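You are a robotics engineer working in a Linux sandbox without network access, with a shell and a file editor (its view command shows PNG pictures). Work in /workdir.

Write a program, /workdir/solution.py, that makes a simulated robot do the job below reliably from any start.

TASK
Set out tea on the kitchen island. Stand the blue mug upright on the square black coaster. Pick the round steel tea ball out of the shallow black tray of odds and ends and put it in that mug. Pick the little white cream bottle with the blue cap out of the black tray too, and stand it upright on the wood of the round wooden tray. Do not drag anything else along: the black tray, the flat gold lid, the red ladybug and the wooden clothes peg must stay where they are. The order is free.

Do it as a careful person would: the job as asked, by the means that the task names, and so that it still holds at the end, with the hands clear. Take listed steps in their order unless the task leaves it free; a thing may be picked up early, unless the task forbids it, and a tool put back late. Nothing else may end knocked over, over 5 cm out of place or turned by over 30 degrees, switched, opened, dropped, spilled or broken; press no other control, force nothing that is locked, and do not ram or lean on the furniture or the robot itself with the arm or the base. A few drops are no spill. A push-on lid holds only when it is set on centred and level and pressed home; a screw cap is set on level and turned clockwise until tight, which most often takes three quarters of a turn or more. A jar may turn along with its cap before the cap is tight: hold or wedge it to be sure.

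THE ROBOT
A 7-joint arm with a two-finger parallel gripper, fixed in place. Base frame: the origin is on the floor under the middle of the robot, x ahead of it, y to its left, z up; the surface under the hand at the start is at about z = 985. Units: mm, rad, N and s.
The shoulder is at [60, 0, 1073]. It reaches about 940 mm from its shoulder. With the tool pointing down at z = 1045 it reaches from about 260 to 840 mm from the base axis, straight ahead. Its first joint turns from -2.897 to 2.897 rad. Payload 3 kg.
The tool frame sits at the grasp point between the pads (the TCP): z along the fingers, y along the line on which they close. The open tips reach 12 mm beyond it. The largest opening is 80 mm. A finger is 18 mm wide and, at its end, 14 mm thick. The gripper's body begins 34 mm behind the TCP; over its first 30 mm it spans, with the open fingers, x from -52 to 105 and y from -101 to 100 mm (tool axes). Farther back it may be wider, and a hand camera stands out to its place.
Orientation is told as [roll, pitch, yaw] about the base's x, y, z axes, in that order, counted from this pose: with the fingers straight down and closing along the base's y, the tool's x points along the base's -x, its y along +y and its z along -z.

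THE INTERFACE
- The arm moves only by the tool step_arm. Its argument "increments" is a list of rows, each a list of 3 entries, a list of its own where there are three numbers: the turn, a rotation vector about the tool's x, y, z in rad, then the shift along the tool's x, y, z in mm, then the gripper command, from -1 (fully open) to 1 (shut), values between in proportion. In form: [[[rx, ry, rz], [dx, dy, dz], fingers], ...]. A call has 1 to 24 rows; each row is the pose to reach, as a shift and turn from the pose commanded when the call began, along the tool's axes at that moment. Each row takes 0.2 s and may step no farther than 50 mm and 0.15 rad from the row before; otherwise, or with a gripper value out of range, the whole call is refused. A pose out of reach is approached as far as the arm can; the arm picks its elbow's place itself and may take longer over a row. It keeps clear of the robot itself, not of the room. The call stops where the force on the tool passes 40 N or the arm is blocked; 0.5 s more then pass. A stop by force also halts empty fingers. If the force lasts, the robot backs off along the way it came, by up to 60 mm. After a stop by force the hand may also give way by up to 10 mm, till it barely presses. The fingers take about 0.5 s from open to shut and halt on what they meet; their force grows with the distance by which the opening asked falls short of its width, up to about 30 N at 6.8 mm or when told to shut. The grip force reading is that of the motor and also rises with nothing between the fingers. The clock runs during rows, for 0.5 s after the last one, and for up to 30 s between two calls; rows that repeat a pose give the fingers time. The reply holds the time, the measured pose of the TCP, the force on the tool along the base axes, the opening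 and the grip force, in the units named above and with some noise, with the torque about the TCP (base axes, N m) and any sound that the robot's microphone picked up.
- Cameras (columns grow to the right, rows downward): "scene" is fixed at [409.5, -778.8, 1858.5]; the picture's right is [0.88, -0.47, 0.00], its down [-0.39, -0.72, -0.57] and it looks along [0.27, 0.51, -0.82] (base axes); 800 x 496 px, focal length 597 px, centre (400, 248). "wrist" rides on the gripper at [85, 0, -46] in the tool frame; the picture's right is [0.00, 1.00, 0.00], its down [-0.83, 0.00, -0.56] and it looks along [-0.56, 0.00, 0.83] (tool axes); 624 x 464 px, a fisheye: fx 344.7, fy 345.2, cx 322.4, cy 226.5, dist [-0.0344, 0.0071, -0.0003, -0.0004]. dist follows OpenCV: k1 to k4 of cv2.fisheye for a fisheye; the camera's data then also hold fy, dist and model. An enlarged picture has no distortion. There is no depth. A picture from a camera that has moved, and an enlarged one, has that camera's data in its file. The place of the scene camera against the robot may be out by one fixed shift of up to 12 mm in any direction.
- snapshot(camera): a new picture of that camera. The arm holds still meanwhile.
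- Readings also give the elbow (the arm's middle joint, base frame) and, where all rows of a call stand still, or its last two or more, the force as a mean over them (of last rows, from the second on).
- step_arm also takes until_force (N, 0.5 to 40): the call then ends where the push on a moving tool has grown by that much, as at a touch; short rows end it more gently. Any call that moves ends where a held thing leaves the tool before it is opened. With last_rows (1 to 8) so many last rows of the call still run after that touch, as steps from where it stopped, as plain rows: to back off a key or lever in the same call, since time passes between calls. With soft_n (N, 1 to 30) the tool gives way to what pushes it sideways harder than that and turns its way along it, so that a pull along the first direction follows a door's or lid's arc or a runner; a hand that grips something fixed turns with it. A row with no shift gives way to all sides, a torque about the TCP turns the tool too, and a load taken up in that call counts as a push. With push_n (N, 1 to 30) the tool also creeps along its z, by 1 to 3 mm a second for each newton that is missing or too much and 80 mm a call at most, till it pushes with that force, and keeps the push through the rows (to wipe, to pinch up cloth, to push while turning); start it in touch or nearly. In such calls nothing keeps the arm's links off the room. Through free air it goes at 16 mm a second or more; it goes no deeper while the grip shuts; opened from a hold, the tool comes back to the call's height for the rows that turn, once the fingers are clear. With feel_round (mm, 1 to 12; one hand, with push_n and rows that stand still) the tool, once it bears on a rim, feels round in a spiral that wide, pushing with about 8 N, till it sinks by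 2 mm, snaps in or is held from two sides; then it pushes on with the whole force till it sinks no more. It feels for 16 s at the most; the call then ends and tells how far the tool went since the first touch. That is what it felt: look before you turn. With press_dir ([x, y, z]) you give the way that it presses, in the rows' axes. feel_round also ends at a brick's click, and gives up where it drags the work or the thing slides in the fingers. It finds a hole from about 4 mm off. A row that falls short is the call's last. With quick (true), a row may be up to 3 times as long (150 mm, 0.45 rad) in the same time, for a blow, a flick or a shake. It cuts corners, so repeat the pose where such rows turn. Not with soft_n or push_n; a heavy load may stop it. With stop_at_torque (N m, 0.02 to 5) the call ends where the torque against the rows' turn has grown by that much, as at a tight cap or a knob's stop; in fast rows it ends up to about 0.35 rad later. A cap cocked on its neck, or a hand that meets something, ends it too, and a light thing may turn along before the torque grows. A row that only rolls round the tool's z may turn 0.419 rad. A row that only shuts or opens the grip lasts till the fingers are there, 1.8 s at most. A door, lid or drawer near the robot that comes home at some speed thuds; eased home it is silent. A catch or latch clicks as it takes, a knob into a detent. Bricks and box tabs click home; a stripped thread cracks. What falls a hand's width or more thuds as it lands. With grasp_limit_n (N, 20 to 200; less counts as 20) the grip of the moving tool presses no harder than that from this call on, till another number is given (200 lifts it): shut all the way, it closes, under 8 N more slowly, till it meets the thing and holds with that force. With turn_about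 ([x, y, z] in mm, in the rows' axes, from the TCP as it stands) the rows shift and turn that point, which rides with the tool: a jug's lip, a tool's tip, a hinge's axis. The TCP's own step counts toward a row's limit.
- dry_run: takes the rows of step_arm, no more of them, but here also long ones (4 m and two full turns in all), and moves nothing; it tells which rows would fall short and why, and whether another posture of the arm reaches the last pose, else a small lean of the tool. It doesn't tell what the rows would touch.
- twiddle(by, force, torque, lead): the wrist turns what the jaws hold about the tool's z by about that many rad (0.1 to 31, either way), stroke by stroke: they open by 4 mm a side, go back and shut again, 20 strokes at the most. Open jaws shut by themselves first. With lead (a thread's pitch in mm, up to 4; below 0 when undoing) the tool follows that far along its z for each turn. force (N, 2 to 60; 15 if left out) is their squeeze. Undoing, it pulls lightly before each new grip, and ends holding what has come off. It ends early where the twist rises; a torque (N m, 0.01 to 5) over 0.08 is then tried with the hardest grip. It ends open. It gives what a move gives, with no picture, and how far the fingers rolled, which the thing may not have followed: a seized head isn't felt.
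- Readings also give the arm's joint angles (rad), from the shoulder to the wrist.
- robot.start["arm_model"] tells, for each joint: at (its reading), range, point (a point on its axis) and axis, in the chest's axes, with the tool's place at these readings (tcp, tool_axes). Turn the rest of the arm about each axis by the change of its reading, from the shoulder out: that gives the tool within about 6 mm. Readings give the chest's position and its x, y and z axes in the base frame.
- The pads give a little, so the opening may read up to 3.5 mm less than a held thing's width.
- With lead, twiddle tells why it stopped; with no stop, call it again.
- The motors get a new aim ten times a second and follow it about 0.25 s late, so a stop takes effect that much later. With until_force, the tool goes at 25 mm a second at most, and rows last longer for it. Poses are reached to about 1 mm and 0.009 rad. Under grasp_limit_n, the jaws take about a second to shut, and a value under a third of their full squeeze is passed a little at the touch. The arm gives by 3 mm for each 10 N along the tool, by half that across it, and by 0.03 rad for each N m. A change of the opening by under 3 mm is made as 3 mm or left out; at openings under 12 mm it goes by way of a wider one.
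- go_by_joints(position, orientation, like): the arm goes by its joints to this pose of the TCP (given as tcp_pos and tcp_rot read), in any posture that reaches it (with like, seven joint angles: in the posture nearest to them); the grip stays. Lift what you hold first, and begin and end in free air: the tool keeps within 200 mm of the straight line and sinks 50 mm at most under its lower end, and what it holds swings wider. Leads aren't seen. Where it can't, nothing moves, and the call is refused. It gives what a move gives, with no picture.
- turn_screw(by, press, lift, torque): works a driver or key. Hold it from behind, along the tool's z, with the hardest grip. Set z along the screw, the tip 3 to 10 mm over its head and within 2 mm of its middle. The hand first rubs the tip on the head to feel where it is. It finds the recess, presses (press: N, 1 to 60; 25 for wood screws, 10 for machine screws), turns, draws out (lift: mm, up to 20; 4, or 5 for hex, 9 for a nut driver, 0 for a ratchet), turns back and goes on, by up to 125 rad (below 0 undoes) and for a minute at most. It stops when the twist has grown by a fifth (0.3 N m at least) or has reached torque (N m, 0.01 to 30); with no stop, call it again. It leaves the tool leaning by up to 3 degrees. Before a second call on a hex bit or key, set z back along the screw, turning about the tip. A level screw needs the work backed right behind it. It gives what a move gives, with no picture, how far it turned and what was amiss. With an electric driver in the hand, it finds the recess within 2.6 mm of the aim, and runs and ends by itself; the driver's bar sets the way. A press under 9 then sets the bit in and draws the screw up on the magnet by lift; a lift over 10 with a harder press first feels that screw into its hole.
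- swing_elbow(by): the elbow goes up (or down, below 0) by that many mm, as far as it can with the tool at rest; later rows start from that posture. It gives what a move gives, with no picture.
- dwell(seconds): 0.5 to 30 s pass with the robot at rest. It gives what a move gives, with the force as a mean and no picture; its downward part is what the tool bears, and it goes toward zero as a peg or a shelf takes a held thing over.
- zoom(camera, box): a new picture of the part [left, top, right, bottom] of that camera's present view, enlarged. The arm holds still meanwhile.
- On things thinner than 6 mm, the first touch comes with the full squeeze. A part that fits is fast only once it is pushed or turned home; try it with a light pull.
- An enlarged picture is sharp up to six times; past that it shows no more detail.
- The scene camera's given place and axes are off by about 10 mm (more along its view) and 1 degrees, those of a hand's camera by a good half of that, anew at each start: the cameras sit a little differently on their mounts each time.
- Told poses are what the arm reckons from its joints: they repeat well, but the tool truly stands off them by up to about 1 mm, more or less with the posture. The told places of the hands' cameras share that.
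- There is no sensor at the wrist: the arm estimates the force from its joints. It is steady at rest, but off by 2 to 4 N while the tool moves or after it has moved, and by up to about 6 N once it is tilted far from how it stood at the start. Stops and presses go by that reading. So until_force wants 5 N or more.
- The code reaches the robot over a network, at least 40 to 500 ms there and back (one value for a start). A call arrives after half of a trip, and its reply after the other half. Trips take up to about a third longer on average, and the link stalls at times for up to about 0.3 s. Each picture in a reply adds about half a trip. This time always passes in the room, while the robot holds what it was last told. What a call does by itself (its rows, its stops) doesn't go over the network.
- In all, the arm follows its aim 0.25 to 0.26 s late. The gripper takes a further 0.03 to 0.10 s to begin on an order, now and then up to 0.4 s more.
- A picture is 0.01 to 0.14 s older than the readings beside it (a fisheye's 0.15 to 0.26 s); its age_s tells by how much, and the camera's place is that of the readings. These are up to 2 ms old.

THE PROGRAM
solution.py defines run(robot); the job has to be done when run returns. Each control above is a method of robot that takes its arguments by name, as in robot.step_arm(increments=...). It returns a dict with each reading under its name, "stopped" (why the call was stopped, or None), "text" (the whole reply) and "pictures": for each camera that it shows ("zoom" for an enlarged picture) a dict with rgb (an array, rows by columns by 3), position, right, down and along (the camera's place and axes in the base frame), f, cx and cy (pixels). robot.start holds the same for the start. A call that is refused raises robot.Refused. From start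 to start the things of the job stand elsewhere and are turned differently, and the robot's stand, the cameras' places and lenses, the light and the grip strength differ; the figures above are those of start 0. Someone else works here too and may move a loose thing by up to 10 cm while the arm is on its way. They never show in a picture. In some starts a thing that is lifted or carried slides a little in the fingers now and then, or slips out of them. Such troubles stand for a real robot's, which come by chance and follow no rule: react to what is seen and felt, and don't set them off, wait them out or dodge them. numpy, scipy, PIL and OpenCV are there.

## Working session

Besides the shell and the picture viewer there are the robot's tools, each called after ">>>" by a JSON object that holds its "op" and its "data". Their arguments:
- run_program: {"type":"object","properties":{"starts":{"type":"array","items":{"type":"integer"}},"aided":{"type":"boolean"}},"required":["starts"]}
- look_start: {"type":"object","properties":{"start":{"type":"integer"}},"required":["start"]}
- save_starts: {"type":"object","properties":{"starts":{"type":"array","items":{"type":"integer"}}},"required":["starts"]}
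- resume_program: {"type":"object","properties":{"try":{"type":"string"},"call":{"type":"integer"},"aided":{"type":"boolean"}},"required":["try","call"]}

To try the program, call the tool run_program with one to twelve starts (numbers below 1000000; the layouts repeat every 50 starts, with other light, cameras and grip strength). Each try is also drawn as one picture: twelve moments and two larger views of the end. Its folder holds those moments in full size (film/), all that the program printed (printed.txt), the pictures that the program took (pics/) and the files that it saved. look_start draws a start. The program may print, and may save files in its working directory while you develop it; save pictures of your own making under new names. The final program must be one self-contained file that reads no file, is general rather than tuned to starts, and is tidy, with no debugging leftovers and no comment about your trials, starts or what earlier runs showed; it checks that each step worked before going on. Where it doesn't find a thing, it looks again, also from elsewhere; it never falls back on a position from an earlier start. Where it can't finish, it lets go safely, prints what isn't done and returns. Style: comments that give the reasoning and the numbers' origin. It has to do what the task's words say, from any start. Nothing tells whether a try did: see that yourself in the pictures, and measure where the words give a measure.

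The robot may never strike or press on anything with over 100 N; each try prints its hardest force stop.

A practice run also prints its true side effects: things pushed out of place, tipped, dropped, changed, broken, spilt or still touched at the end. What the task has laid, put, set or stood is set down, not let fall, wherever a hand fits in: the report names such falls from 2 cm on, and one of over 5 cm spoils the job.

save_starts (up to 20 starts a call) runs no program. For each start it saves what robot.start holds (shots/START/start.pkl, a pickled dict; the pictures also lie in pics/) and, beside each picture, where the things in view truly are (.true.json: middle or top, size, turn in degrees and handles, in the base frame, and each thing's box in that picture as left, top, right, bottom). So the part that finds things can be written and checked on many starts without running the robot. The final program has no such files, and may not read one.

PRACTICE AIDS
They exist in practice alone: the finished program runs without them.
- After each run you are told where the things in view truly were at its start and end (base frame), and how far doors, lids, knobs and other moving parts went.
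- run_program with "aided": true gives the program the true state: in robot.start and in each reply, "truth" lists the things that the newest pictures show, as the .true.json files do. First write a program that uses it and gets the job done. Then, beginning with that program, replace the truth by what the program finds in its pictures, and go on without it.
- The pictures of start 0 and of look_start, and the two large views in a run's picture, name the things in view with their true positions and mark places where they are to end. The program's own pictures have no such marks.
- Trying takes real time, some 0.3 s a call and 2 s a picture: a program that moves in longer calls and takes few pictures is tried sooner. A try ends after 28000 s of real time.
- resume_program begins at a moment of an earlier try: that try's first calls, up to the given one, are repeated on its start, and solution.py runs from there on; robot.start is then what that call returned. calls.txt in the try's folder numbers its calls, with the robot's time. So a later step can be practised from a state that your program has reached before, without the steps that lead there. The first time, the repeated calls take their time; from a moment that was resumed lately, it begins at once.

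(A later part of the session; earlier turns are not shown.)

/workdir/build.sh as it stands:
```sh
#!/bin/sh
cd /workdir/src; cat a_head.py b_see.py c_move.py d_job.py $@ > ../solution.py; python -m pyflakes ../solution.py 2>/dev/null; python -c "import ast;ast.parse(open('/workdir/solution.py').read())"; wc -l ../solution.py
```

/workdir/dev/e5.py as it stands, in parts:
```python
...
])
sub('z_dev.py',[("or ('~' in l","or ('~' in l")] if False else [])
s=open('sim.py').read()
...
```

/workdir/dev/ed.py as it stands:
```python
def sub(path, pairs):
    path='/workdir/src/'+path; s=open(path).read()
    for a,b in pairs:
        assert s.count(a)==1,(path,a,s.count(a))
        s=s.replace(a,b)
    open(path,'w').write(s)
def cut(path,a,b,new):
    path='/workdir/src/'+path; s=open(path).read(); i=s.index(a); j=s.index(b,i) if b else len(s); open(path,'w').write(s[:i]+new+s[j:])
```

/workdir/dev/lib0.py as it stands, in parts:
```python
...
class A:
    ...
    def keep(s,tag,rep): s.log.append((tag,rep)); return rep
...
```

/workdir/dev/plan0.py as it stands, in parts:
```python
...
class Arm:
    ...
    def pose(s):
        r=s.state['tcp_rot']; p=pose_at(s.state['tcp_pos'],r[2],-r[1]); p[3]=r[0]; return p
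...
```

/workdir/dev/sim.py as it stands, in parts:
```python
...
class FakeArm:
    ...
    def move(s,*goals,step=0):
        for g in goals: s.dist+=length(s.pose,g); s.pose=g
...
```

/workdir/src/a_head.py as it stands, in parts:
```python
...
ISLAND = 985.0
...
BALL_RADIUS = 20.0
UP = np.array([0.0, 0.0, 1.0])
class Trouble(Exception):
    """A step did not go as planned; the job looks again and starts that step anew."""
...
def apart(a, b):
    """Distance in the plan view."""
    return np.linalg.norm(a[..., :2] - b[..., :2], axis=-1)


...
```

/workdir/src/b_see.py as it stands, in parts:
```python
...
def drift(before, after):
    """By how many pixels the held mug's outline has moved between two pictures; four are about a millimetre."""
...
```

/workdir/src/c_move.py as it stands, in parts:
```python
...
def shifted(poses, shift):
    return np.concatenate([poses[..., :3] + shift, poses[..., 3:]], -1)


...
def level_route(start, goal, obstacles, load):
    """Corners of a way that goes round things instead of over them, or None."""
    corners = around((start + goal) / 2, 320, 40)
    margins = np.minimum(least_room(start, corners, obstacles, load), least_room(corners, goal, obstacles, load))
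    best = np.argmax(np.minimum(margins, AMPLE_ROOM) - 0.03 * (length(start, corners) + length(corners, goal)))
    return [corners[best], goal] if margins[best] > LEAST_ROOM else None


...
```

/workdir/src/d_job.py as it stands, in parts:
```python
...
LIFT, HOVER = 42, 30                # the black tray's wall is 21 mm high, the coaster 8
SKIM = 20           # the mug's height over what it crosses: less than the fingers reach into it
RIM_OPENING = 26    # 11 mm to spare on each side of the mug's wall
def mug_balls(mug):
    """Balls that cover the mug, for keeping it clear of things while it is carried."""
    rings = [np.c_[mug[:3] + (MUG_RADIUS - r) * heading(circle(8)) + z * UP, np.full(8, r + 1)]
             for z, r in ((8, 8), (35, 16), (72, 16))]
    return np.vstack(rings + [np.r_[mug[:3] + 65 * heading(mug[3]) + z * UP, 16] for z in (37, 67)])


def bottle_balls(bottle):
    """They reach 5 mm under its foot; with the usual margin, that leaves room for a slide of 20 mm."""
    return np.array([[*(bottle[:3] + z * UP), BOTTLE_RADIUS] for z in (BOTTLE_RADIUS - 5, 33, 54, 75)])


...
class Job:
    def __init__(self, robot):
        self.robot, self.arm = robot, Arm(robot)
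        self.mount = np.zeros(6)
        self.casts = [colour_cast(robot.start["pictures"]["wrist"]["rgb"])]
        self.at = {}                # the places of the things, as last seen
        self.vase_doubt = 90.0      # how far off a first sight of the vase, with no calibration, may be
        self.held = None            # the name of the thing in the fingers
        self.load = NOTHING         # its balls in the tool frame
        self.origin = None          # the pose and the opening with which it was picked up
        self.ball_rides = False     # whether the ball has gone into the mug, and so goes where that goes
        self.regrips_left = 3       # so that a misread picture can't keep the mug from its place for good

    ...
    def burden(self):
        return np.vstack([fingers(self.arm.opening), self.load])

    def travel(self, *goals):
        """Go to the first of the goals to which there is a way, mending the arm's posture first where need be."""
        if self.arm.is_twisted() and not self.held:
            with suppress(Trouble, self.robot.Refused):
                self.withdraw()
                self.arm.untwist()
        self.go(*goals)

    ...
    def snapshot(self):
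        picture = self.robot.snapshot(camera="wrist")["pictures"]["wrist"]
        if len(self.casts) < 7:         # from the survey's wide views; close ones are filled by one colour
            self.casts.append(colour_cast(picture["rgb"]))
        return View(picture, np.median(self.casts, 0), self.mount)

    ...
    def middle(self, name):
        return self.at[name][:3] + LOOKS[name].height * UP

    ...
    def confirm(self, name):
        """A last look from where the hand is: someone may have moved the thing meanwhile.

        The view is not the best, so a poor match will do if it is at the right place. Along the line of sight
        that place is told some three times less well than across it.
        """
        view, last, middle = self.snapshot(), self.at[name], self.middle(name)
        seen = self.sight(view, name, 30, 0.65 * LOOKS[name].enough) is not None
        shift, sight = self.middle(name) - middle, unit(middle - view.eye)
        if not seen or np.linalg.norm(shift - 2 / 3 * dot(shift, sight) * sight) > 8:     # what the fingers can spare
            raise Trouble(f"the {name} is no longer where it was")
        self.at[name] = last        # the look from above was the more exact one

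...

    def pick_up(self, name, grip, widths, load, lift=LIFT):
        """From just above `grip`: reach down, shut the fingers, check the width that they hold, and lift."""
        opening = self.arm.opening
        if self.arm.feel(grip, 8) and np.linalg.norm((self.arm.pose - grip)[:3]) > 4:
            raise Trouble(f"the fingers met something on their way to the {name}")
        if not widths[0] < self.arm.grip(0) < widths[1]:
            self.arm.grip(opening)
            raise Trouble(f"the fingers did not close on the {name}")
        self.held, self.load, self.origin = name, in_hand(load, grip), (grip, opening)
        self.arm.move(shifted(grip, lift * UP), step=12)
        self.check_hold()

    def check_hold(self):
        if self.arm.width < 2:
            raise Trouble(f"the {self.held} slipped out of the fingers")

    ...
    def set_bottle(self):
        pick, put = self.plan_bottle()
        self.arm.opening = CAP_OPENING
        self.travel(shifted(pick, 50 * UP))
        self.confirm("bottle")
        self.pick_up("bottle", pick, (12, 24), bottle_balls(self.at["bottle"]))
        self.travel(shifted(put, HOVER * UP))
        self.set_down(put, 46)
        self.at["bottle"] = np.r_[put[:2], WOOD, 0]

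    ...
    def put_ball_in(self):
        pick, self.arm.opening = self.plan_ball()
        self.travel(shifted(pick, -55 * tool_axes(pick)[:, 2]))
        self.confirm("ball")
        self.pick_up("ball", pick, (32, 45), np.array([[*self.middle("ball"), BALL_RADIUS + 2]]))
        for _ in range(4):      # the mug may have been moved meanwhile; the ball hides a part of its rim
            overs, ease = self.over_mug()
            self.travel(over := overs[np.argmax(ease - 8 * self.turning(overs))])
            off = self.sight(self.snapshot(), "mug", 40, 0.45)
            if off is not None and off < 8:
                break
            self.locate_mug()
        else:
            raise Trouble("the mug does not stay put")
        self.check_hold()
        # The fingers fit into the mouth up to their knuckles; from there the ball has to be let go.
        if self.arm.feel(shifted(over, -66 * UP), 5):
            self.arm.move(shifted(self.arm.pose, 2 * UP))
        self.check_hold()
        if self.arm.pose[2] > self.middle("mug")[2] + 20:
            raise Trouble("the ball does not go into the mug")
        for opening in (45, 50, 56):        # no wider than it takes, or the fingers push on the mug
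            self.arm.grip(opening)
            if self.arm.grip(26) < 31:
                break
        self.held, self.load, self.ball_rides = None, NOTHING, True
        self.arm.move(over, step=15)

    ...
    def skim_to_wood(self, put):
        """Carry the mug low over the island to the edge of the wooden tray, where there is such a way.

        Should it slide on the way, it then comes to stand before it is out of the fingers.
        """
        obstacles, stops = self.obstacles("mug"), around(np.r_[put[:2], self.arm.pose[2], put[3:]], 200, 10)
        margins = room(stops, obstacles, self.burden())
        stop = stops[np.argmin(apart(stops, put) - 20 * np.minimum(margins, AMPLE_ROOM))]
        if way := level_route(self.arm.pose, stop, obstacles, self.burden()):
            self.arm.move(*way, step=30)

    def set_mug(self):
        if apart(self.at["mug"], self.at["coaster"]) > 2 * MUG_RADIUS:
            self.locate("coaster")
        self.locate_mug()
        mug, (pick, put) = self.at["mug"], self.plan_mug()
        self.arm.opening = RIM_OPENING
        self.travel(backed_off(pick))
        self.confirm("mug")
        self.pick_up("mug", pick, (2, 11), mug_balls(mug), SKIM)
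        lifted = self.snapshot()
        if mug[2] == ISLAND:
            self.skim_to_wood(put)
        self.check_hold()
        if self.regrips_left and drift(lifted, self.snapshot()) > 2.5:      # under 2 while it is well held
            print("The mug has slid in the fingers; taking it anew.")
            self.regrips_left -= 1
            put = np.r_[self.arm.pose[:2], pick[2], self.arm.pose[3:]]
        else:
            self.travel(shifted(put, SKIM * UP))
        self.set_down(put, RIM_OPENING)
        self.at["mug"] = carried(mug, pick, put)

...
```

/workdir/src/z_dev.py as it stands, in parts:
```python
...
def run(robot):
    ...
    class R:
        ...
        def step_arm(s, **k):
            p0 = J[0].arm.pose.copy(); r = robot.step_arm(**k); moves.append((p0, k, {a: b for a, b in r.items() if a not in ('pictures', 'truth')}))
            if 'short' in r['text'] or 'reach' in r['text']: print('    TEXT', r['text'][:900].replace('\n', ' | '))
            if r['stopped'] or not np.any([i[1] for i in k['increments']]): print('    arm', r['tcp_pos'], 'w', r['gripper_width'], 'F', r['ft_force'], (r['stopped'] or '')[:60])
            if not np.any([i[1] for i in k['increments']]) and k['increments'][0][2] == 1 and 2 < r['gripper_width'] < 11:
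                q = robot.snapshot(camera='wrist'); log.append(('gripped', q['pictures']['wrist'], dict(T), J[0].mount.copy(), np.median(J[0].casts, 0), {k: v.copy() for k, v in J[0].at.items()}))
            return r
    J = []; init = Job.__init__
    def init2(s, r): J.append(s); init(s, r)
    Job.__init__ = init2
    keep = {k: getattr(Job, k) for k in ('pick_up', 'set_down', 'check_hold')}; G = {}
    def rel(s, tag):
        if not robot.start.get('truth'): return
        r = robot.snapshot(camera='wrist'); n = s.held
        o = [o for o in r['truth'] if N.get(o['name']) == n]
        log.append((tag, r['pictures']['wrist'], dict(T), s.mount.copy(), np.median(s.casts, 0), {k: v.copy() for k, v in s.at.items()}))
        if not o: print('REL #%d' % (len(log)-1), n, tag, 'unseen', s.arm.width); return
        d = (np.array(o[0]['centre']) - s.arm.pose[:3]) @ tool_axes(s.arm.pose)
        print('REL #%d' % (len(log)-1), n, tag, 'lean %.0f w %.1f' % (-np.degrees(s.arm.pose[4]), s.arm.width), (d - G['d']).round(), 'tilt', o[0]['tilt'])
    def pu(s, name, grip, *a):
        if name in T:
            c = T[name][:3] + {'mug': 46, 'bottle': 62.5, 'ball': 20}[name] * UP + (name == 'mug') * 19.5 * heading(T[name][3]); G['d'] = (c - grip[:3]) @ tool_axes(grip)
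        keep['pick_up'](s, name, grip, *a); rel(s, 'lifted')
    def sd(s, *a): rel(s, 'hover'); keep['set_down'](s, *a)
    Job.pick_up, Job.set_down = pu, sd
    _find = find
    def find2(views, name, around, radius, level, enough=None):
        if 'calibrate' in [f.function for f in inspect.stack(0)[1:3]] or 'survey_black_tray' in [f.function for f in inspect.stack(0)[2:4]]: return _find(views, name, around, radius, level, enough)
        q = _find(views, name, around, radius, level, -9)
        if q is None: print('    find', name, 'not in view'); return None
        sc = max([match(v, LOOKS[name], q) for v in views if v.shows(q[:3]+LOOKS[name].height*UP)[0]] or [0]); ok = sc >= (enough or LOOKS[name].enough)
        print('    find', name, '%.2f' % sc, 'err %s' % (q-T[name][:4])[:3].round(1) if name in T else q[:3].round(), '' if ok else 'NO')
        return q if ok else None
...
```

View /workdir/dev/m1.png

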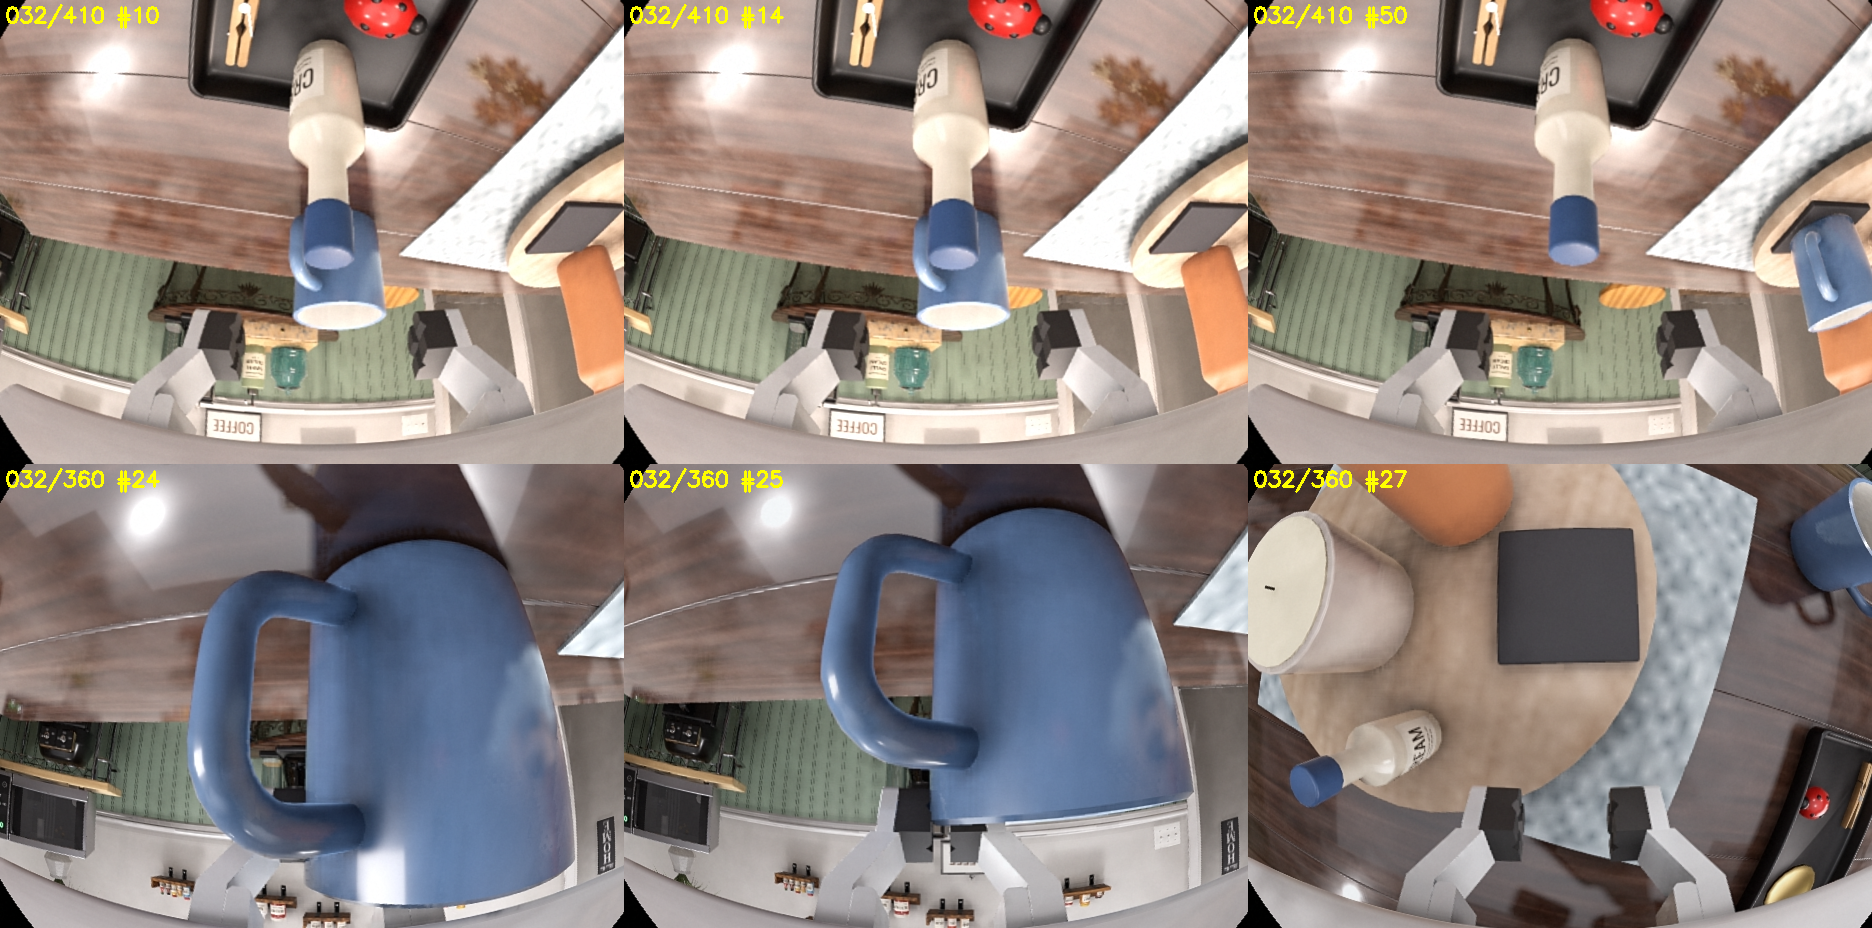

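```bash
cd /workdir/dev; python - <<'EOF'
from ed import sub, cut
sub('d_job.py',[
('''        self.origin = None          # the pose and the opening with which it was picked up
''','''        self.origin = None          # the pose and the opening with which to put it back after trouble
        self.doubted = None         # the place at which a last look has not found its thing
'''),
('''        The view is not the best, so a poor match will do if it is at the right place. Along the line of sight
        that place is told some three times less well than across it.
''','''        The view is not the best, so a poor match will do if it is at the right place. Along the line of sight
        that place is told some three times less well than across it. If the thing has been seen from above at
        the very place that was doubted before, the view is at fault: the blue mug may stand behind the blue cap.
'''),
('''            raise Trouble(f"the {name} is no longer where it was")
''','''            doubted, self.doubted = self.doubted, last.copy()
            if doubted is None or apart(doubted, last) > 3:
                raise Trouble(f"the {name} is no longer where it was")
'''),
('''    def pick_up(self, name, grip, widths, load, lift=LIFT):
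        """From just above `grip`: reach down, shut the fingers, check the width that they hold, and lift."""
''','''    def take_hold(self, name, grip, widths, load):
        """From just above `grip`: reach down, shut the fingers, and check the width that they hold."""
'''),
('''        self.arm.move(shifted(grip, lift * UP), step=12)
''','''
    def lift(self, height):
        self.arm.move(shifted(self.origin[0], height * UP), step=12)
'''),
('''        self.pick_up("bottle", pick, (12, 24), bottle_balls(self.at["bottle"]))
''','''        self.take_hold("bottle", pick, (12, 24), bottle_balls(self.at["bottle"]))
        self.lift(LIFT)
'''),
('''        self.pick_up("ball", pick, (32, 45), np.array([[*self.middle("ball"), BALL_RADIUS + 2]]))
''','''        self.take_hold("ball", pick, (32, 45), np.array([[*self.middle("ball"), BALL_RADIUS + 2]]))
        self.lift(LIFT)
'''),
('''        if way := level_route(self.arm.pose, stop, obstacles, self.burden()):
            self.arm.move(*way, step=30)
''','''        if way := level_route(self.arm.pose, stop, obstacles, self.burden()):
            try:
                self.arm.move(*way, step=30)
            finally:        # wherever it has got to, there is bare island under it
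                self.origin = np.r_[self.arm.pose[:2], self.origin[0][2], self.arm.pose[3:]], RIM_OPENING
            self.check_hold()
'''),
])
cut('d_job.py','        self.pick_up("mug"','        else:\n            self.travel(shifted(put, SKIM * UP))','''        self.take_hold("mug", pick, (2, 11), mug_balls(mug))
        gripped = self.snapshot()
        self.lift(SKIM)
        lifted = self.snapshot()
        # A mug that has slid once would not outlast another slide on its way up to the coaster. Well held, its
        # outline moves by up to 3.5 pixels as the pads take its weight, and by under 2 after that.
        slid = self.regrips_left and drift(gripped, lifted) > 4.5
        if mug[2] == ISLAND and not slid:
            self.skim_to_wood(put)
            slid = self.regrips_left and drift(lifted, self.snapshot()) > 2.5
        if slid:
            print("The mug has slid in the fingers; taking it anew.")
            self.regrips_left -= 1
            put = self.origin[0]
''')
sub('z_dev.py',[("('pick_up', 'set_down', 'check_hold')","('take_hold', 'lift', 'set_down')"),
("keep['pick_up'](s, name, grip, *a); rel(s, 'lifted')","keep['take_hold'](s, name, grip, *a)\n    def lf(s, h): keep['lift'](s, h); rel(s, 'lifted')"),
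("Job.pick_up, Job.set_down = pu, sd","Job.take_hold, Job.lift, Job.set_down = pu, lf, sd"),
('''            if not np.any([i[1] for i in k['increments']]) and k['increments'][0][2] == 1 and 2 < r['gripper_width'] < 11:
                q = robot.snapshot(camera='wrist'); log.append(('gripped', q['pictures']['wrist'], dict(T), J[0].mount.copy(), np.median(J[0].casts, 0), {k: v.copy() for k, v in J[0].at.items()}))
''','')])
EOF
cd ..; ./build.sh z_dev.py; grep -n "pick_up" dev/sim.py src/?_*.py; sed -n '/def set_mug/,/# The whole/p' src/d_job.py; cd dev; OMP_NUM_THREADS=1 timeout 500 python sim.py 0 4 | tail -5
```

```text
1408 ../solution.py
    def set_mug(self):
        if apart(self.at["mug"], self.at["coaster"]) > 2 * MUG_RADIUS:
            self.locate("coaster")
        self.locate_mug()
        mug, (pick, put) = self.at["mug"], self.plan_mug()
        self.arm.opening = RIM_OPENING
        self.travel(backed_off(pick))
        self.confirm("mug")
        self.take_hold("mug", pick, (2, 11), mug_balls(mug))
        gripped = self.snapshot()
        self.lift(SKIM)
        lifted = self.snapshot()
        # A mug that has slid once would not outlast another slide on its way up to the coaster. Well held, its
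        # outline moves by up to 3.5 pixels as the pads take its weight, and by under 2 after that.
        slid = self.regrips_left and drift(gripped, lifted) > 4.5
        if mug[2] == ISLAND and not slid:
            self.skim_to_wood(put)
            slid = self.regrips_left and drift(lifted, self.snapshot()) > 2.5
        if slid:
            print("The mug has slid in the fingers; taking it anew.")
            self.regrips_left -= 1
            put = self.origin[0]
        else:
            self.travel(shifted(put, SKIM * UP))
        self.set_down(put, RIM_OPENING)
        self.at["mug"] = carried(mug, pick, put)

    # The whole.multiprocessing.pool.RemoteTraceback: 
"""
Traceback (most recent call last):
  File "/workdir/dev/sim.py", line 68, in one
    T=complete(L[s]) if s<20 else synth(s); t=time.process_time(); st,o=trial(T)
                                                                        ~~~~~^^^
  File "/workdir/dev/sim.py", line 58, in trial
    stage='carry mug'; j.arm.pose=shifted(pick,SKIM*UP); d0=j.arm.dist; j.skim_to_wood(put); out.update(skim=j.arm.dist-d0,left=apart(j.arm.pose,put)); w=route(j.arm.pose,shifted(put,SKIM*UP),j.obstacles('mug'),j.burden(),True); out['top']=max(p[2] for p in w)-pick[2] if w else -1; j.travel(shifted(put,SKIM*UP)); leave(put); j.at['mug']=np.r_[T['coaster'][:2],WOOD+8,T['mug'][3]+put[5]-pick[5]]
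                                                                        ~~~~~~~~~~~~~~^^^^^
  File "<string>", line 1261, in skim_to_wood
AttributeError: 'Job' object has no attribute 'origin'
"""

The above exception was the direct cause of the following exception:

Traceback (most recent call last):
  File "/workdir/dev/sim.py", line 72, in <module>
    with Pool() as p: R=p.map(one,range(int(sys.argv[1]),int(sys.argv[2])),1)
                        ~~~~~^^^^^^^^^^^^^^^^^^^^^^^^^^^^^^^^^^^^^^^^^^^^^^^^
AttributeError: 'Job' object has no attribute 'origin'
```

```bash
cd /workdir/dev; sed -i "s/stage='carry mug'; j.arm.pose=shifted(pick,SKIM\*UP);/stage='carry mug'; j.origin=(pick,26); j.arm.width=6; j.arm.pose=shifted(pick,SKIM*UP);/" sim.py; OMP_NUM_THREADS=1 timeout 500 python sim.py 0 4 | tail -5
```

```text
0 ok yaw -49 d co 775 mug 830 vz 1396 turn 0 bl 0 r 117 broom 34 bturn 0 ol 25 ml 20 mroom 32 skim 320 left 148 top 59 path 8412 cpu 8.4
1 ok yaw -4 d co 719 mug 853 vz 1380 turn 0 bl 0 r 108 broom 29 bturn 0 ol 30 ml 27 mroom 35 skim 434 left 122 top 60 path 10320 cpu 8.3
2 ok yaw 41 d co 604 mug 613 vz 1396 turn 0 bl 0 r 112 broom 30 bturn 0 ol 0 ml 20 mroom 33 skim 115 left 121 top 60 path 8136 cpu 7.6
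3 ok yaw 41 d co 722 mug 774 vz 1396 turn 0 bl 0 r 112 broom 30 bturn 0 ol 10 ml 20 mroom 33 skim 198 left 121 top 60 path 8807 cpu 7.5
4 of 4
```

>>> {"op": "run_program", "data": {"starts": [360,112,410,107,310,451,453,457,461,463,466,468], "aided": true}}

```text
start 360: the program ran to its end; ended at 241 s after 101 calls; force stops 0; side effects: none; picture: runs/033_start360/film.png
truly, at the start (base frame, mm): mug middle [576.0, 703.0, 1031.0], turned -90.0 degrees; slate coaster middle [336.0, 798.0, 1020.0], turned 61.0 degrees; tea ball middle [443.0, 485.0, 1009.0], turned 45.0 degrees; miniature bottle middle [494.0, 551.0, 1051.0], turned 45.0 degrees; wooden turntable tray middle [252.0, 861.0, 1002.0], turned 41.0 degrees; canning lid middle [399.0, 441.0, 990.0], turned 45.0 degrees; ladybug magnet middle [451.0, 533.0, 998.0], turned 45.0 degrees; clothes peg middle [510.0, 496.0, 994.0], turned 45.0 degrees; black drip tray middle [443.0, 485.0, 997.0], turned 45.0 degrees
truly, at the end (base frame, mm): mug middle [349.0, 788.0, 1070.0], turned -44.0 degrees; slate coaster middle [337.0, 798.0, 1020.0], turned 61.0 degrees; miniature bottle middle [202.0, 771.0, 1078.0], turned 45.0 degrees; wooden turntable tray middle [252.0, 861.0, 1002.0], turned 41.0 degrees; canning lid middle [399.0, 441.0, 990.0], turned 45.0 degrees; ladybug magnet middle [451.0, 533.0, 998.0], turned 45.0 degrees; clothes peg middle [510.0, 496.0, 994.0], turned 45.0 degrees; black drip tray middle [443.0, 485.0, 997.0], turned 45.0 degrees

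start 112: the program ran to its end; ended at 217 s after 97 calls; force stops 0; side effects: none; picture: runs/033_start112/film.png
truly, at the start (base frame, mm): mug middle [837.0, -302.0, 1031.0], turned 17.0 degrees; slate coaster middle [596.0, 138.0, 1020.0], turned 16.0 degrees; tea ball middle [450.0, -158.0, 1009.0], turned 0.0 degrees; miniature bottle middle [533.0, -148.0, 1051.0], turned 0.0 degrees; wooden turntable tray middle [581.0, 243.0, 1002.0], turned -4.0 degrees; canning lid middle [388.0, -158.0, 990.0], turned 0.0 degrees; ladybug magnet middle [490.0, -130.0, 998.0], turned 0.0 degrees; clothes peg middle [505.0, -198.0, 994.0], turned 0.0 degrees; black drip tray middle [450.0, -158.0, 997.0], turned 0.0 degrees; dried flower bunch middle [651.0, 233.0, 1182.0], turned -4.0 degrees; jar candle middle [554.0, 285.0, 1063.0], turned -4.0 degrees; orange vase middle [651.0, 233.0, 1107.0], turned -4.0 degrees; woven place mat middle [590.0, 222.0, 986.0], turned -4.0 degrees
truly, at the end (base frame, mm): mug middle [594.0, 155.0, 1070.0], turned 99.0 degrees; slate coaster middle [596.0, 138.0, 1020.0], turned 16.0 degrees; tea ball middle [585.0, 136.0, 1048.0], turned 99.0 degrees; miniature bottle middle [479.0, 202.0, 1078.0], turned 0.0 degrees; wooden turntable tray middle [581.0, 243.0, 1002.0], turned -4.0 degrees; canning lid middle [388.0, -158.0, 990.0], turned 0.0 degrees; ladybug magnet middle [490.0, -130.0, 998.0], turned 0.0 degrees; clothes peg middle [505.0, -198.0, 994.0], turned 0.0 degrees; black drip tray middle [450.0, -158.0, 997.0], turned 0.0 degrees; dried flower bunch middle [651.0, 233.0, 1182.0], turned -4.0 degrees

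start 410: the program ran to its end; ended at 240 s after 107 calls; force stops 0; side effects: none; picture: runs/033_start410/film.png
truly, at the start (base frame, mm): mug middle [576.0, 703.0, 1031.0], turned -90.0 degrees; slate coaster middle [336.0, 798.0, 1020.0], turned 61.0 degrees; tea ball middle [443.0, 485.0, 1009.0], turned 45.0 degrees; miniature bottle middle [494.0, 551.0, 1051.0], turned 45.0 degrees; wooden turntable tray middle [252.0, 861.0, 1002.0], turned 41.0 degrees; canning lid middle [399.0, 441.0, 990.0], turned 45.0 degrees; ladybug magnet middle [451.0, 533.0, 998.0], turned 45.0 degrees; clothes peg middle [510.0, 496.0, 994.0], turned 45.0 degrees; black drip tray middle [443.0, 485.0, 997.0], turned 45.0 degrees
truly, at the end (base frame, mm): mug middle [342.0, 781.0, 1070.0], turned -70.0 degrees; slate coaster middle [336.0, 798.0, 1020.0], turned 61.0 degrees; miniature bottle middle [200.0, 772.0, 1078.0], turned 45.0 degrees; wooden turntable tray middle [252.0, 861.0, 1002.0], turned 41.0 degrees; canning lid middle [399.0, 441.0, 990.0], turned 45.0 degrees; ladybug magnet middle [451.0, 533.0, 998.0], turned 45.0 degrees; clothes peg middle [510.0, 496.0, 994.0], turned 45.0 degrees; black drip tray middle [443.0, 485.0, 997.0], turned 45.0 degrees

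start 107: the program ran to its end; ended at 207 s after 97 calls; force stops 0; side effects: none; picture: runs/033_start107/film.png
truly, at the start (base frame, mm): mug middle [583.0, -229.0, 1031.0], turned -158.0 degrees; slate coaster middle [596.0, 213.0, 1020.0], turned 16.0 degrees; tea ball middle [450.0, -83.0, 1009.0], turned 0.0 degrees; miniature bottle middle [533.0, -73.0, 1051.0], turned 0.0 degrees; wooden turntable tray middle [581.0, 318.0, 1002.0], turned -4.0 degrees; canning lid middle [388.0, -83.0, 990.0], turned 0.0 degrees; ladybug magnet middle [490.0, -55.0, 998.0], turned 0.0 degrees; clothes peg middle [505.0, -123.0, 994.0], turned 0.0 degrees; black drip tray middle [450.0, -83.0, 997.0], turned 0.0 degrees; dried flower bunch middle [651.0, 308.0, 1182.0], turned -4.0 degrees; jar candle middle [554.0, 360.0, 1063.0], turned -4.0 degrees; orange vase middle [651.0, 308.0, 1107.0], turned -4.0 degrees; woven place mat middle [590.0, 297.0, 986.0], turned -4.0 degrees
truly, at the end (base frame, mm): mug middle [579.0, 206.0, 1070.0], turned -156.0 degrees; slate coaster middle [596.0, 214.0, 1020.0], turned 16.0 degrees; tea ball middle [603.0, 213.0, 1048.0], turned -12.0 degrees; miniature bottle middle [481.0, 278.0, 1078.0], turned 0.0 degrees; wooden turntable tray middle [581.0, 318.0, 1002.0], turned -4.0 degrees; canning lid middle [388.0, -83.0, 990.0], turned 0.0 degrees; ladybug magnet middle [490.0, -55.0, 998.0], turned 0.0 degrees; clothes peg middle [505.0, -123.0, 994.0], turned 0.0 degrees; black drip tray middle [450.0, -83.0, 997.0], turned 0.0 degrees; dried flower bunch middle [651.0, 308.0, 1182.0], turned -4.0 degrees

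start 310: the program ran to its end; ended at 238 s after 106 calls; force stops 0; side effects: none; picture: runs/033_start310/film.png
truly, at the start (base frame, mm): mug middle [576.0, 703.0, 1031.0], turned -90.0 degrees; slate coaster middle [337.0, 798.0, 1020.0], turned 61.0 degrees; tea ball middle [443.0, 485.0, 1009.0], turned 45.0 degrees; miniature bottle middle [494.0, 551.0, 1051.0], turned 45.0 degrees; wooden turntable tray middle [252.0, 861.0, 1002.0], turned 41.0 degrees; canning lid middle [399.0, 441.0, 990.0], turned 45.0 degrees; ladybug magnet middle [451.0, 533.0, 998.0], turned 45.0 degrees; clothes peg middle [510.0, 496.0, 994.0], turned 45.0 degrees; black drip tray middle [443.0, 485.0, 997.0], turned 45.0 degrees
truly, at the end (base frame, mm): mug middle [348.0, 782.0, 1070.0], turned -59.0 degrees; slate coaster middle [336.0, 798.0, 1020.0], turned 61.0 degrees; tea ball middle [332.0, 793.0, 1048.0], turned 101.0 degrees; miniature bottle middle [201.0, 768.0, 1078.0], turned 46.0 degrees; wooden turntable tray middle [252.0, 861.0, 1002.0], turned 41.0 degrees; canning lid middle [397.0, 443.0, 990.0], turned 47.0 degrees; ladybug magnet middle [446.0, 537.0, 998.0], turned 47.0 degrees; clothes peg middle [506.0, 502.0, 994.0], turned 47.0 degrees; black drip tray middle [439.0, 489.0, 997.0], turned 48.0 degrees

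start 451: the program ran to its end; ended at 263 s after 125 calls; force stops 0; side effects: none; picture: runs/033_start451/film.png
truly, at the start (base frame, mm): mug middle [896.0, 25.0, 1031.0], turned 149.0 degrees; slate coaster middle [646.0, 417.0, 1020.0], turned 16.0 degrees; tea ball middle [500.0, 121.0, 1009.0], turned 0.0 degrees; miniature bottle middle [583.0, 131.0, 1051.0], turned 0.0 degrees; wooden turntable tray middle [631.0, 522.0, 1002.0], turned -4.0 degrees; canning lid middle [438.0, 121.0, 990.0], turned 0.0 degrees; ladybug magnet middle [540.0, 149.0, 998.0], turned 0.0 degrees; clothes peg middle [555.0, 81.0, 994.0], turned 0.0 degrees; black drip tray middle [500.0, 121.0, 997.0], turned 0.0 degrees
truly, at the end (base frame, mm): mug middle [627.0, 416.0, 1070.0], turned -177.0 degrees; slate coaster middle [646.0, 417.0, 1020.0], turned 16.0 degrees; tea ball middle [636.0, 423.0, 1048.0], turned 47.0 degrees; miniature bottle middle [530.0, 482.0, 1078.0], turned 0.0 degrees; wooden turntable tray middle [631.0, 522.0, 1002.0], turned -4.0 degrees; canning lid middle [438.0, 121.0, 990.0], turned 0.0 degrees; ladybug magnet middle [540.0, 149.0, 998.0], turned 0.0 degrees; clothes peg middle [555.0, 81.0, 994.0], turned 0.0 degrees; black drip tray middle [500.0, 121.0, 997.0], turned 0.0 degrees
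truly, parts that move: right island drawer slides from 0 (shut) to 360 (open) mm: 0 at the start, 0 to 0 on the way, 0 at the end

start 453: the program ran to its end; ended at 233 s after 102 calls; force stops 0; side effects: none; picture: runs/033_start453/film.png
truly, at the start (base frame, mm): mug middle [420.0, 663.0, 1031.0], turned -115.0 degrees; slate coaster middle [124.0, 720.0, 1020.0], turned 61.0 degrees; tea ball middle [230.0, 407.0, 1009.0], turned 45.0 degrees; miniature bottle middle [281.0, 472.0, 1051.0], turned 45.0 degrees; wooden turntable tray middle [39.0, 783.0, 1002.0], turned 41.0 degrees; canning lid middle [186.0, 363.0, 990.0], turned 45.0 degrees; ladybug magnet middle [238.0, 455.0, 998.0], turned 45.0 degrees; clothes peg middle [297.0, 417.0, 994.0], turned 45.0 degrees; black drip tray middle [230.0, 407.0, 997.0], turned 45.0 degrees; dried flower bunch middle [96.0, 825.0, 1182.0], turned 41.0 degrees; jar candle middle [-9.0, 793.0, 1063.0], turned 41.0 degrees; orange vase middle [96.0, 825.0, 1107.0], turned 41.0 degrees
truly, at the end (base frame, mm): mug middle [116.0, 702.0, 1070.0], turned -115.0 degrees; slate coaster middle [123.0, 720.0, 1020.0], turned 61.0 degrees; tea ball middle [130.0, 727.0, 1050.0], turned 50.0 degrees; miniature bottle middle [-11.0, 682.0, 1078.0], turned 45.0 degrees; wooden turntable tray middle [39.0, 783.0, 1002.0], turned 41.0 degrees; canning lid middle [186.0, 363.0, 990.0], turned 45.0 degrees; ladybug magnet middle [238.0, 455.0, 998.0], turned 45.0 degrees; clothes peg middle [297.0, 417.0, 994.0], turned 45.0 degrees; black drip tray middle [230.0, 407.0, 997.0], turned 45.0 degrees
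truly, parts that move: left island drawer slides from 0 (shut) to 360 (open) mm: 0 at the start, 0 to 0 on the way, 0 at the end

start 457: the program ran to its end; ended at 224 s after 95 calls; force stops 0; side effects: none; picture: runs/033_start457/film.png
truly, at the start (base frame, mm): mug middle [583.0, -229.0, 1031.0], turned -158.0 degrees; slate coaster middle [596.0, 213.0, 1020.0], turned 16.0 degrees; tea ball middle [450.0, -83.0, 1009.0], turned 0.0 degrees; miniature bottle middle [533.0, -73.0, 1051.0], turned 0.0 degrees; wooden turntable tray middle [581.0, 318.0, 1002.0], turned -4.0 degrees; canning lid middle [388.0, -83.0, 990.0], turned 0.0 degrees; ladybug magnet middle [490.0, -55.0, 998.0], turned 0.0 degrees; clothes peg middle [505.0, -123.0, 994.0], turned 0.0 degrees; black drip tray middle [450.0, -83.0, 997.0], turned 0.0 degrees; dried flower bunch middle [651.0, 308.0, 1182.0], turned -4.0 degrees; orange vase middle [651.0, 308.0, 1107.0], turned -4.0 degrees
truly, at the end (base frame, mm): mug middle [580.0, 205.0, 1070.0], turned -157.0 degrees; slate coaster middle [596.0, 213.0, 1020.0], turned 16.0 degrees; tea ball middle [596.0, 213.0, 1050.0], turned -3.0 degrees; miniature bottle middle [481.0, 279.0, 1078.0], turned 0.0 degrees; wooden turntable tray middle [581.0, 318.0, 1002.0], turned -4.0 degrees; canning lid middle [388.0, -83.0, 990.0], turned 0.0 degrees; ladybug magnet middle [490.0, -55.0, 998.0], turned 0.0 degrees; clothes peg middle [505.0, -123.0, 994.0], turned 0.0 degrees; black drip tray middle [450.0, -83.0, 997.0], turned 0.0 degrees; dried flower bunch middle [651.0, 308.0, 1182.0], turned -4.0 degrees

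start 461: the program ran to its end; ended at 224 s after 98 calls; force stops 0; side effects: none; picture: runs/033_start461/film.png
truly, at the start (base frame, mm): mug middle [774.0, -54.0, 1031.0], turned -33.0 degrees; slate coaster middle [596.0, 462.0, 1020.0], turned 16.0 degrees; tea ball middle [450.0, 166.0, 1009.0], turned 0.0 degrees; miniature bottle middle [533.0, 176.0, 1051.0], turned 0.0 degrees; wooden turntable tray middle [581.0, 567.0, 1002.0], turned -4.0 degrees; canning lid middle [388.0, 166.0, 990.0], turned 0.0 degrees; ladybug magnet middle [490.0, 194.0, 998.0], turned 0.0 degrees; clothes peg middle [505.0, 126.0, 994.0], turned 0.0 degrees; black drip tray middle [450.0, 166.0, 997.0], turned 0.0 degrees; dried flower bunch middle [651.0, 557.0, 1182.0], turned -4.0 degrees
truly, at the end (base frame, mm): mug middle [614.0, 465.0, 1070.0], turned 6.0 degrees; slate coaster middle [596.0, 463.0, 1020.0], turned 16.0 degrees; tea ball middle [596.0, 469.0, 1047.0], turned 30.0 degrees; miniature bottle middle [480.0, 527.0, 1078.0], turned 0.0 degrees; wooden turntable tray middle [581.0, 567.0, 1002.0], turned -4.0 degrees; canning lid middle [388.0, 166.0, 990.0], turned 0.0 degrees; ladybug magnet middle [490.0, 194.0, 998.0], turned 0.0 degrees; clothes peg middle [505.0, 126.0, 994.0], turned 0.0 degrees; black drip tray middle [450.0, 166.0, 997.0], turned 0.0 degrees; dried flower bunch middle [651.0, 557.0, 1182.0], turned -4.0 degrees

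start 463: the program ran to its end; ended at 239 s after 97 calls; force stops 0; side effects: none; picture: runs/033_start463/film.png
truly, at the start (base frame, mm): mug middle [731.0, 332.0, 1031.0], turned -65.0 degrees; slate coaster middle [408.0, 577.0, 1020.0], turned 61.0 degrees; tea ball middle [514.0, 264.0, 1009.0], turned 45.0 degrees; miniature bottle middle [566.0, 329.0, 1051.0], turned 45.0 degrees; wooden turntable tray middle [324.0, 640.0, 1002.0], turned 41.0 degrees; canning lid middle [470.0, 220.0, 990.0], turned 45.0 degrees; ladybug magnet middle [523.0, 312.0, 998.0], turned 45.0 degrees; clothes peg middle [581.0, 274.0, 994.0], turned 45.0 degrees; black drip tray middle [514.0, 264.0, 997.0], turned 45.0 degrees; dried flower bunch middle [380.0, 682.0, 1182.0], turned 41.0 degrees; orange vase middle [380.0, 682.0, 1107.0], turned 41.0 degrees; jar candle middle [275.0, 650.0, 1063.0], turned 41.0 degrees; woven place mat middle [344.0, 631.0, 986.0], turned 41.0 degrees
truly, at the end (base frame, mm): mug middle [416.0, 558.0, 1070.0], turned -64.0 degrees; slate coaster middle [408.0, 577.0, 1020.0], turned 61.0 degrees; tea ball middle [410.0, 575.0, 1050.0], turned 60.0 degrees; miniature bottle middle [285.0, 533.0, 1078.0], turned 49.0 degrees; wooden turntable tray middle [324.0, 640.0, 1002.0], turned 41.0 degrees; canning lid middle [461.0, 246.0, 990.0], turned 66.0 degrees; ladybug magnet middle [479.0, 350.0, 998.0], turned 65.0 degrees; clothes peg middle [547.0, 335.0, 994.0], turned 65.0 degrees; black drip tray middle [486.0, 303.0, 997.0], turned 66.0 degrees
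truly, parts that move: right island drawer slides from 0 (shut) to 360 (open) mm: 0 at the start, 0 to 0 on the way, 0 at the end

start 466: the program ran to its end; ended at 208 s after 95 calls; force stops 0; side effects: none; picture: runs/033_start466/film.png
truly, at the start (base frame, mm): mug middle [144.0, 347.0, 1031.0], turned 108.0 degrees; slate coaster middle [610.0, 220.0, 1020.0], turned -119.0 degrees; tea ball middle [504.0, 532.0, 1009.0], turned -135.0 degrees; miniature bottle middle [453.0, 467.0, 1051.0], turned -135.0 degrees; wooden turntable tray middle [695.0, 156.0, 1002.0], turned -139.0 degrees; canning lid middle [548.0, 576.0, 990.0], turned -135.0 degrees; ladybug magnet middle [496.0, 484.0, 998.0], turned -135.0 degrees; clothes peg middle [437.0, 522.0, 994.0], turned -135.0 degrees; black drip tray middle [504.0, 532.0, 997.0], turned -135.0 degrees; dried flower bunch middle [638.0, 114.0, 1182.0], turned -139.0 degrees; orange vase middle [638.0, 114.0, 1107.0], turned -139.0 degrees; jar candle middle [743.0, 146.0, 1063.0], turned -139.0 degrees; woven place mat middle [674.0, 165.0, 986.0], turned -139.0 degrees
truly, at the end (base frame, mm): mug middle [614.0, 238.0, 1070.0], turned 80.0 degrees; slate coaster middle [610.0, 219.0, 1020.0], turned -119.0 degrees; tea ball middle [609.0, 220.0, 1050.0], turned -166.0 degrees; miniature bottle middle [736.0, 265.0, 1078.0], turned 175.0 degrees; wooden turntable tray middle [695.0, 156.0, 1002.0], turned -139.0 degrees; canning lid middle [548.0, 576.0, 990.0], turned -135.0 degrees; ladybug magnet middle [496.0, 484.0, 998.0], turned -135.0 degrees; clothes peg middle [437.0, 522.0, 994.0], turned -135.0 degrees; black drip tray middle [504.0, 532.0, 997.0], turned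 -135.0 degrees; dried flower bunch middle [638.0, 114.0, 1182.0], turned -139.0 degrees; orange vase middle [638.0, 114.0, 1107.0], turned -139.0 degrees

start 468: the program ran to its end; ended at 538 s after 181 calls; force stops 0; side effects: mug tipped; picture: runs/033_start468/film.png
truly, at the start (base frame, mm): mug middle [938.0, -35.0, 1031.0], turned -172.0 degrees; slate coaster middle [685.0, 276.0, 1020.0], turned 16.0 degrees; tea ball middle [539.0, -20.0, 1009.0], turned 0.0 degrees; miniature bottle middle [622.0, -10.0, 1051.0], turned 0.0 degrees; wooden turntable tray middle [670.0, 381.0, 1002.0], turned -4.0 degrees; canning lid middle [477.0, -20.0, 990.0], turned 0.0 degrees; ladybug magnet middle [579.0, 8.0, 998.0], turned 0.0 degrees; clothes peg middle [594.0, -60.0, 994.0], turned 0.0 degrees; black drip tray middle [539.0, -20.0, 997.0], turned 0.0 degrees; dried flower bunch middle [740.0, 371.0, 1182.0], turned -4.0 degrees
truly, at the end (base frame, mm): mug middle [730.0, 145.0, 1018.0], turned -130.0 degrees; slate coaster middle [685.0, 276.0, 1020.0], turned 16.0 degrees; miniature bottle middle [549.0, 382.0, 1078.0], turned 0.0 degrees; wooden turntable tray middle [670.0, 381.0, 1002.0], turned -4.0 degrees; canning lid middle [477.0, -20.0, 990.0], turned 0.0 degrees; ladybug magnet middle [579.0, 8.0, 998.0], turned 0.0 degrees; clothes peg middle [594.0, -60.0, 994.0], turned 0.0 degrees; black drip tray middle [539.0, -20.0, 997.0], turned 0.0 degrees; dried flower bunch middle [740.0, 371.0, 1182.0], turned -4.0 degrees
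```

```bash
cd /workdir/runs; for d in 033_*; do echo "== $d"; grep -E "Trouble|slid|DRIFT|REL.*mug|Tea is|Not done|Error|Surveying" $d/out.txt | cut -c1-90 | tr '\n' '|' | sed 's/REL #[0-9]* mug //g'; echo; done
```

```text
== 033_start107
lifted lean 20 w 6.0 [ 0. -1.  0.] tilt 2|DRIFT 2.7|DRIFT 1.0|hover lean 20 w 6.0 [ 1. -0.  1.] tilt 1|Tea is set out.|
== 033_start112
lifted lean 20 w 6.1 [ 1. -2.  1.] tilt 2|DRIFT 1.9|DRIFT 1.9|hover lean 19 w 5.9 [ 1. -2.  2.] tilt 2|Tea is set out.|
== 033_start310
lifted lean 34 w 5.4 [ 0. -3.  2.] tilt 2|DRIFT 1.9|DRIFT 1.0|hover lean 34 w 5.4 [ 0. -3.  3.] tilt 2|Tea is set out.|
== 033_start360
lifted lean 34 w 6.2 [2. 2. 2.] tilt 2|DRIFT 2.7|DRIFT 1.0|hover lean 34 w 6.2 [0. 2. 2.] tilt 2|Tea is set out.|
== 033_start410
Trouble: the bottle is no longer where it was|lifted lean 34 w 6.3 [-1. -1.  1.] tilt 2|DRIFT 1.0|DRIFT 1.0|hover lean 34 w 6.3 [-0. -0.  1.] tilt 2|Tea is set out.|
== 033_start451
lifted lean 27 w 5.3 [ 0. -2.  2.] tilt 2|DRIFT 1.0|DRIFT 3.8|The mug has slid in the fingers; taking it anew.|hover lean 27 w 5.3 [-0. -2.  3.] tilt 4|lifted lean 20 w 6.1 [-0. -1.  1.] tilt 2|DRIFT 1.4|DRIFT 1.0|hover lean 20 w 6.0 [-0. -2.  2.] tilt 2|Tea is set out.|
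== 033_start453
lifted lean 20 w 6.2 [ 1. -1.  1.] tilt 2|DRIFT 2.9|DRIFT 1.0|hover lean 20 w 6.2 [ 2. -1.  1.] tilt 2|Tea is set out.|
== 033_start457
lifted lean 20 w 6.0 [ 1. -2.  1.] tilt 2|DRIFT 4.1|DRIFT 1.0|hover lean 20 w 6.0 [ 1. -1.  1.] tilt 2|Tea is set out.|
== 033_start461
lifted lean 20 w 5.9 [ 1. -2.  0.] tilt 2|DRIFT 1.0|DRIFT 1.0|hover lean 20 w 5.6 [ 1. -2.  1.] tilt 2|Tea is set out.|
== 033_start463
lifted lean 20 w 6.1 [ 2. -2.  0.] tilt 2|DRIFT 2.3|DRIFT 1.0|hover lean 20 w 5.9 [ 2. -2.  1.] tilt 1|Tea is set out.|
== 033_start466
lifted lean -30 w 6.1 [0. 2. 0.] tilt 2|DRIFT 1.4|DRIFT 1.0|hover lean -30 w 6.1 [-0.  2.  1.] tilt 2|Tea is set out.|
== 033_start468
lifted lean 40 w 6.2 [-1.  0.  3.] tilt 2|DRIFT 1.9|Trouble: the arm was stopped: stopped in row 13: the held thing left the tool; the command|Trouble: the mug is not to be seen|Trouble: the mug is not to be seen|Trouble: the mug is not to be seen|Trouble: the mug is not to be seen|Trouble: the mug is not to be seen|Not done: the tea ball in the mug; the mug on the coaster.|
```

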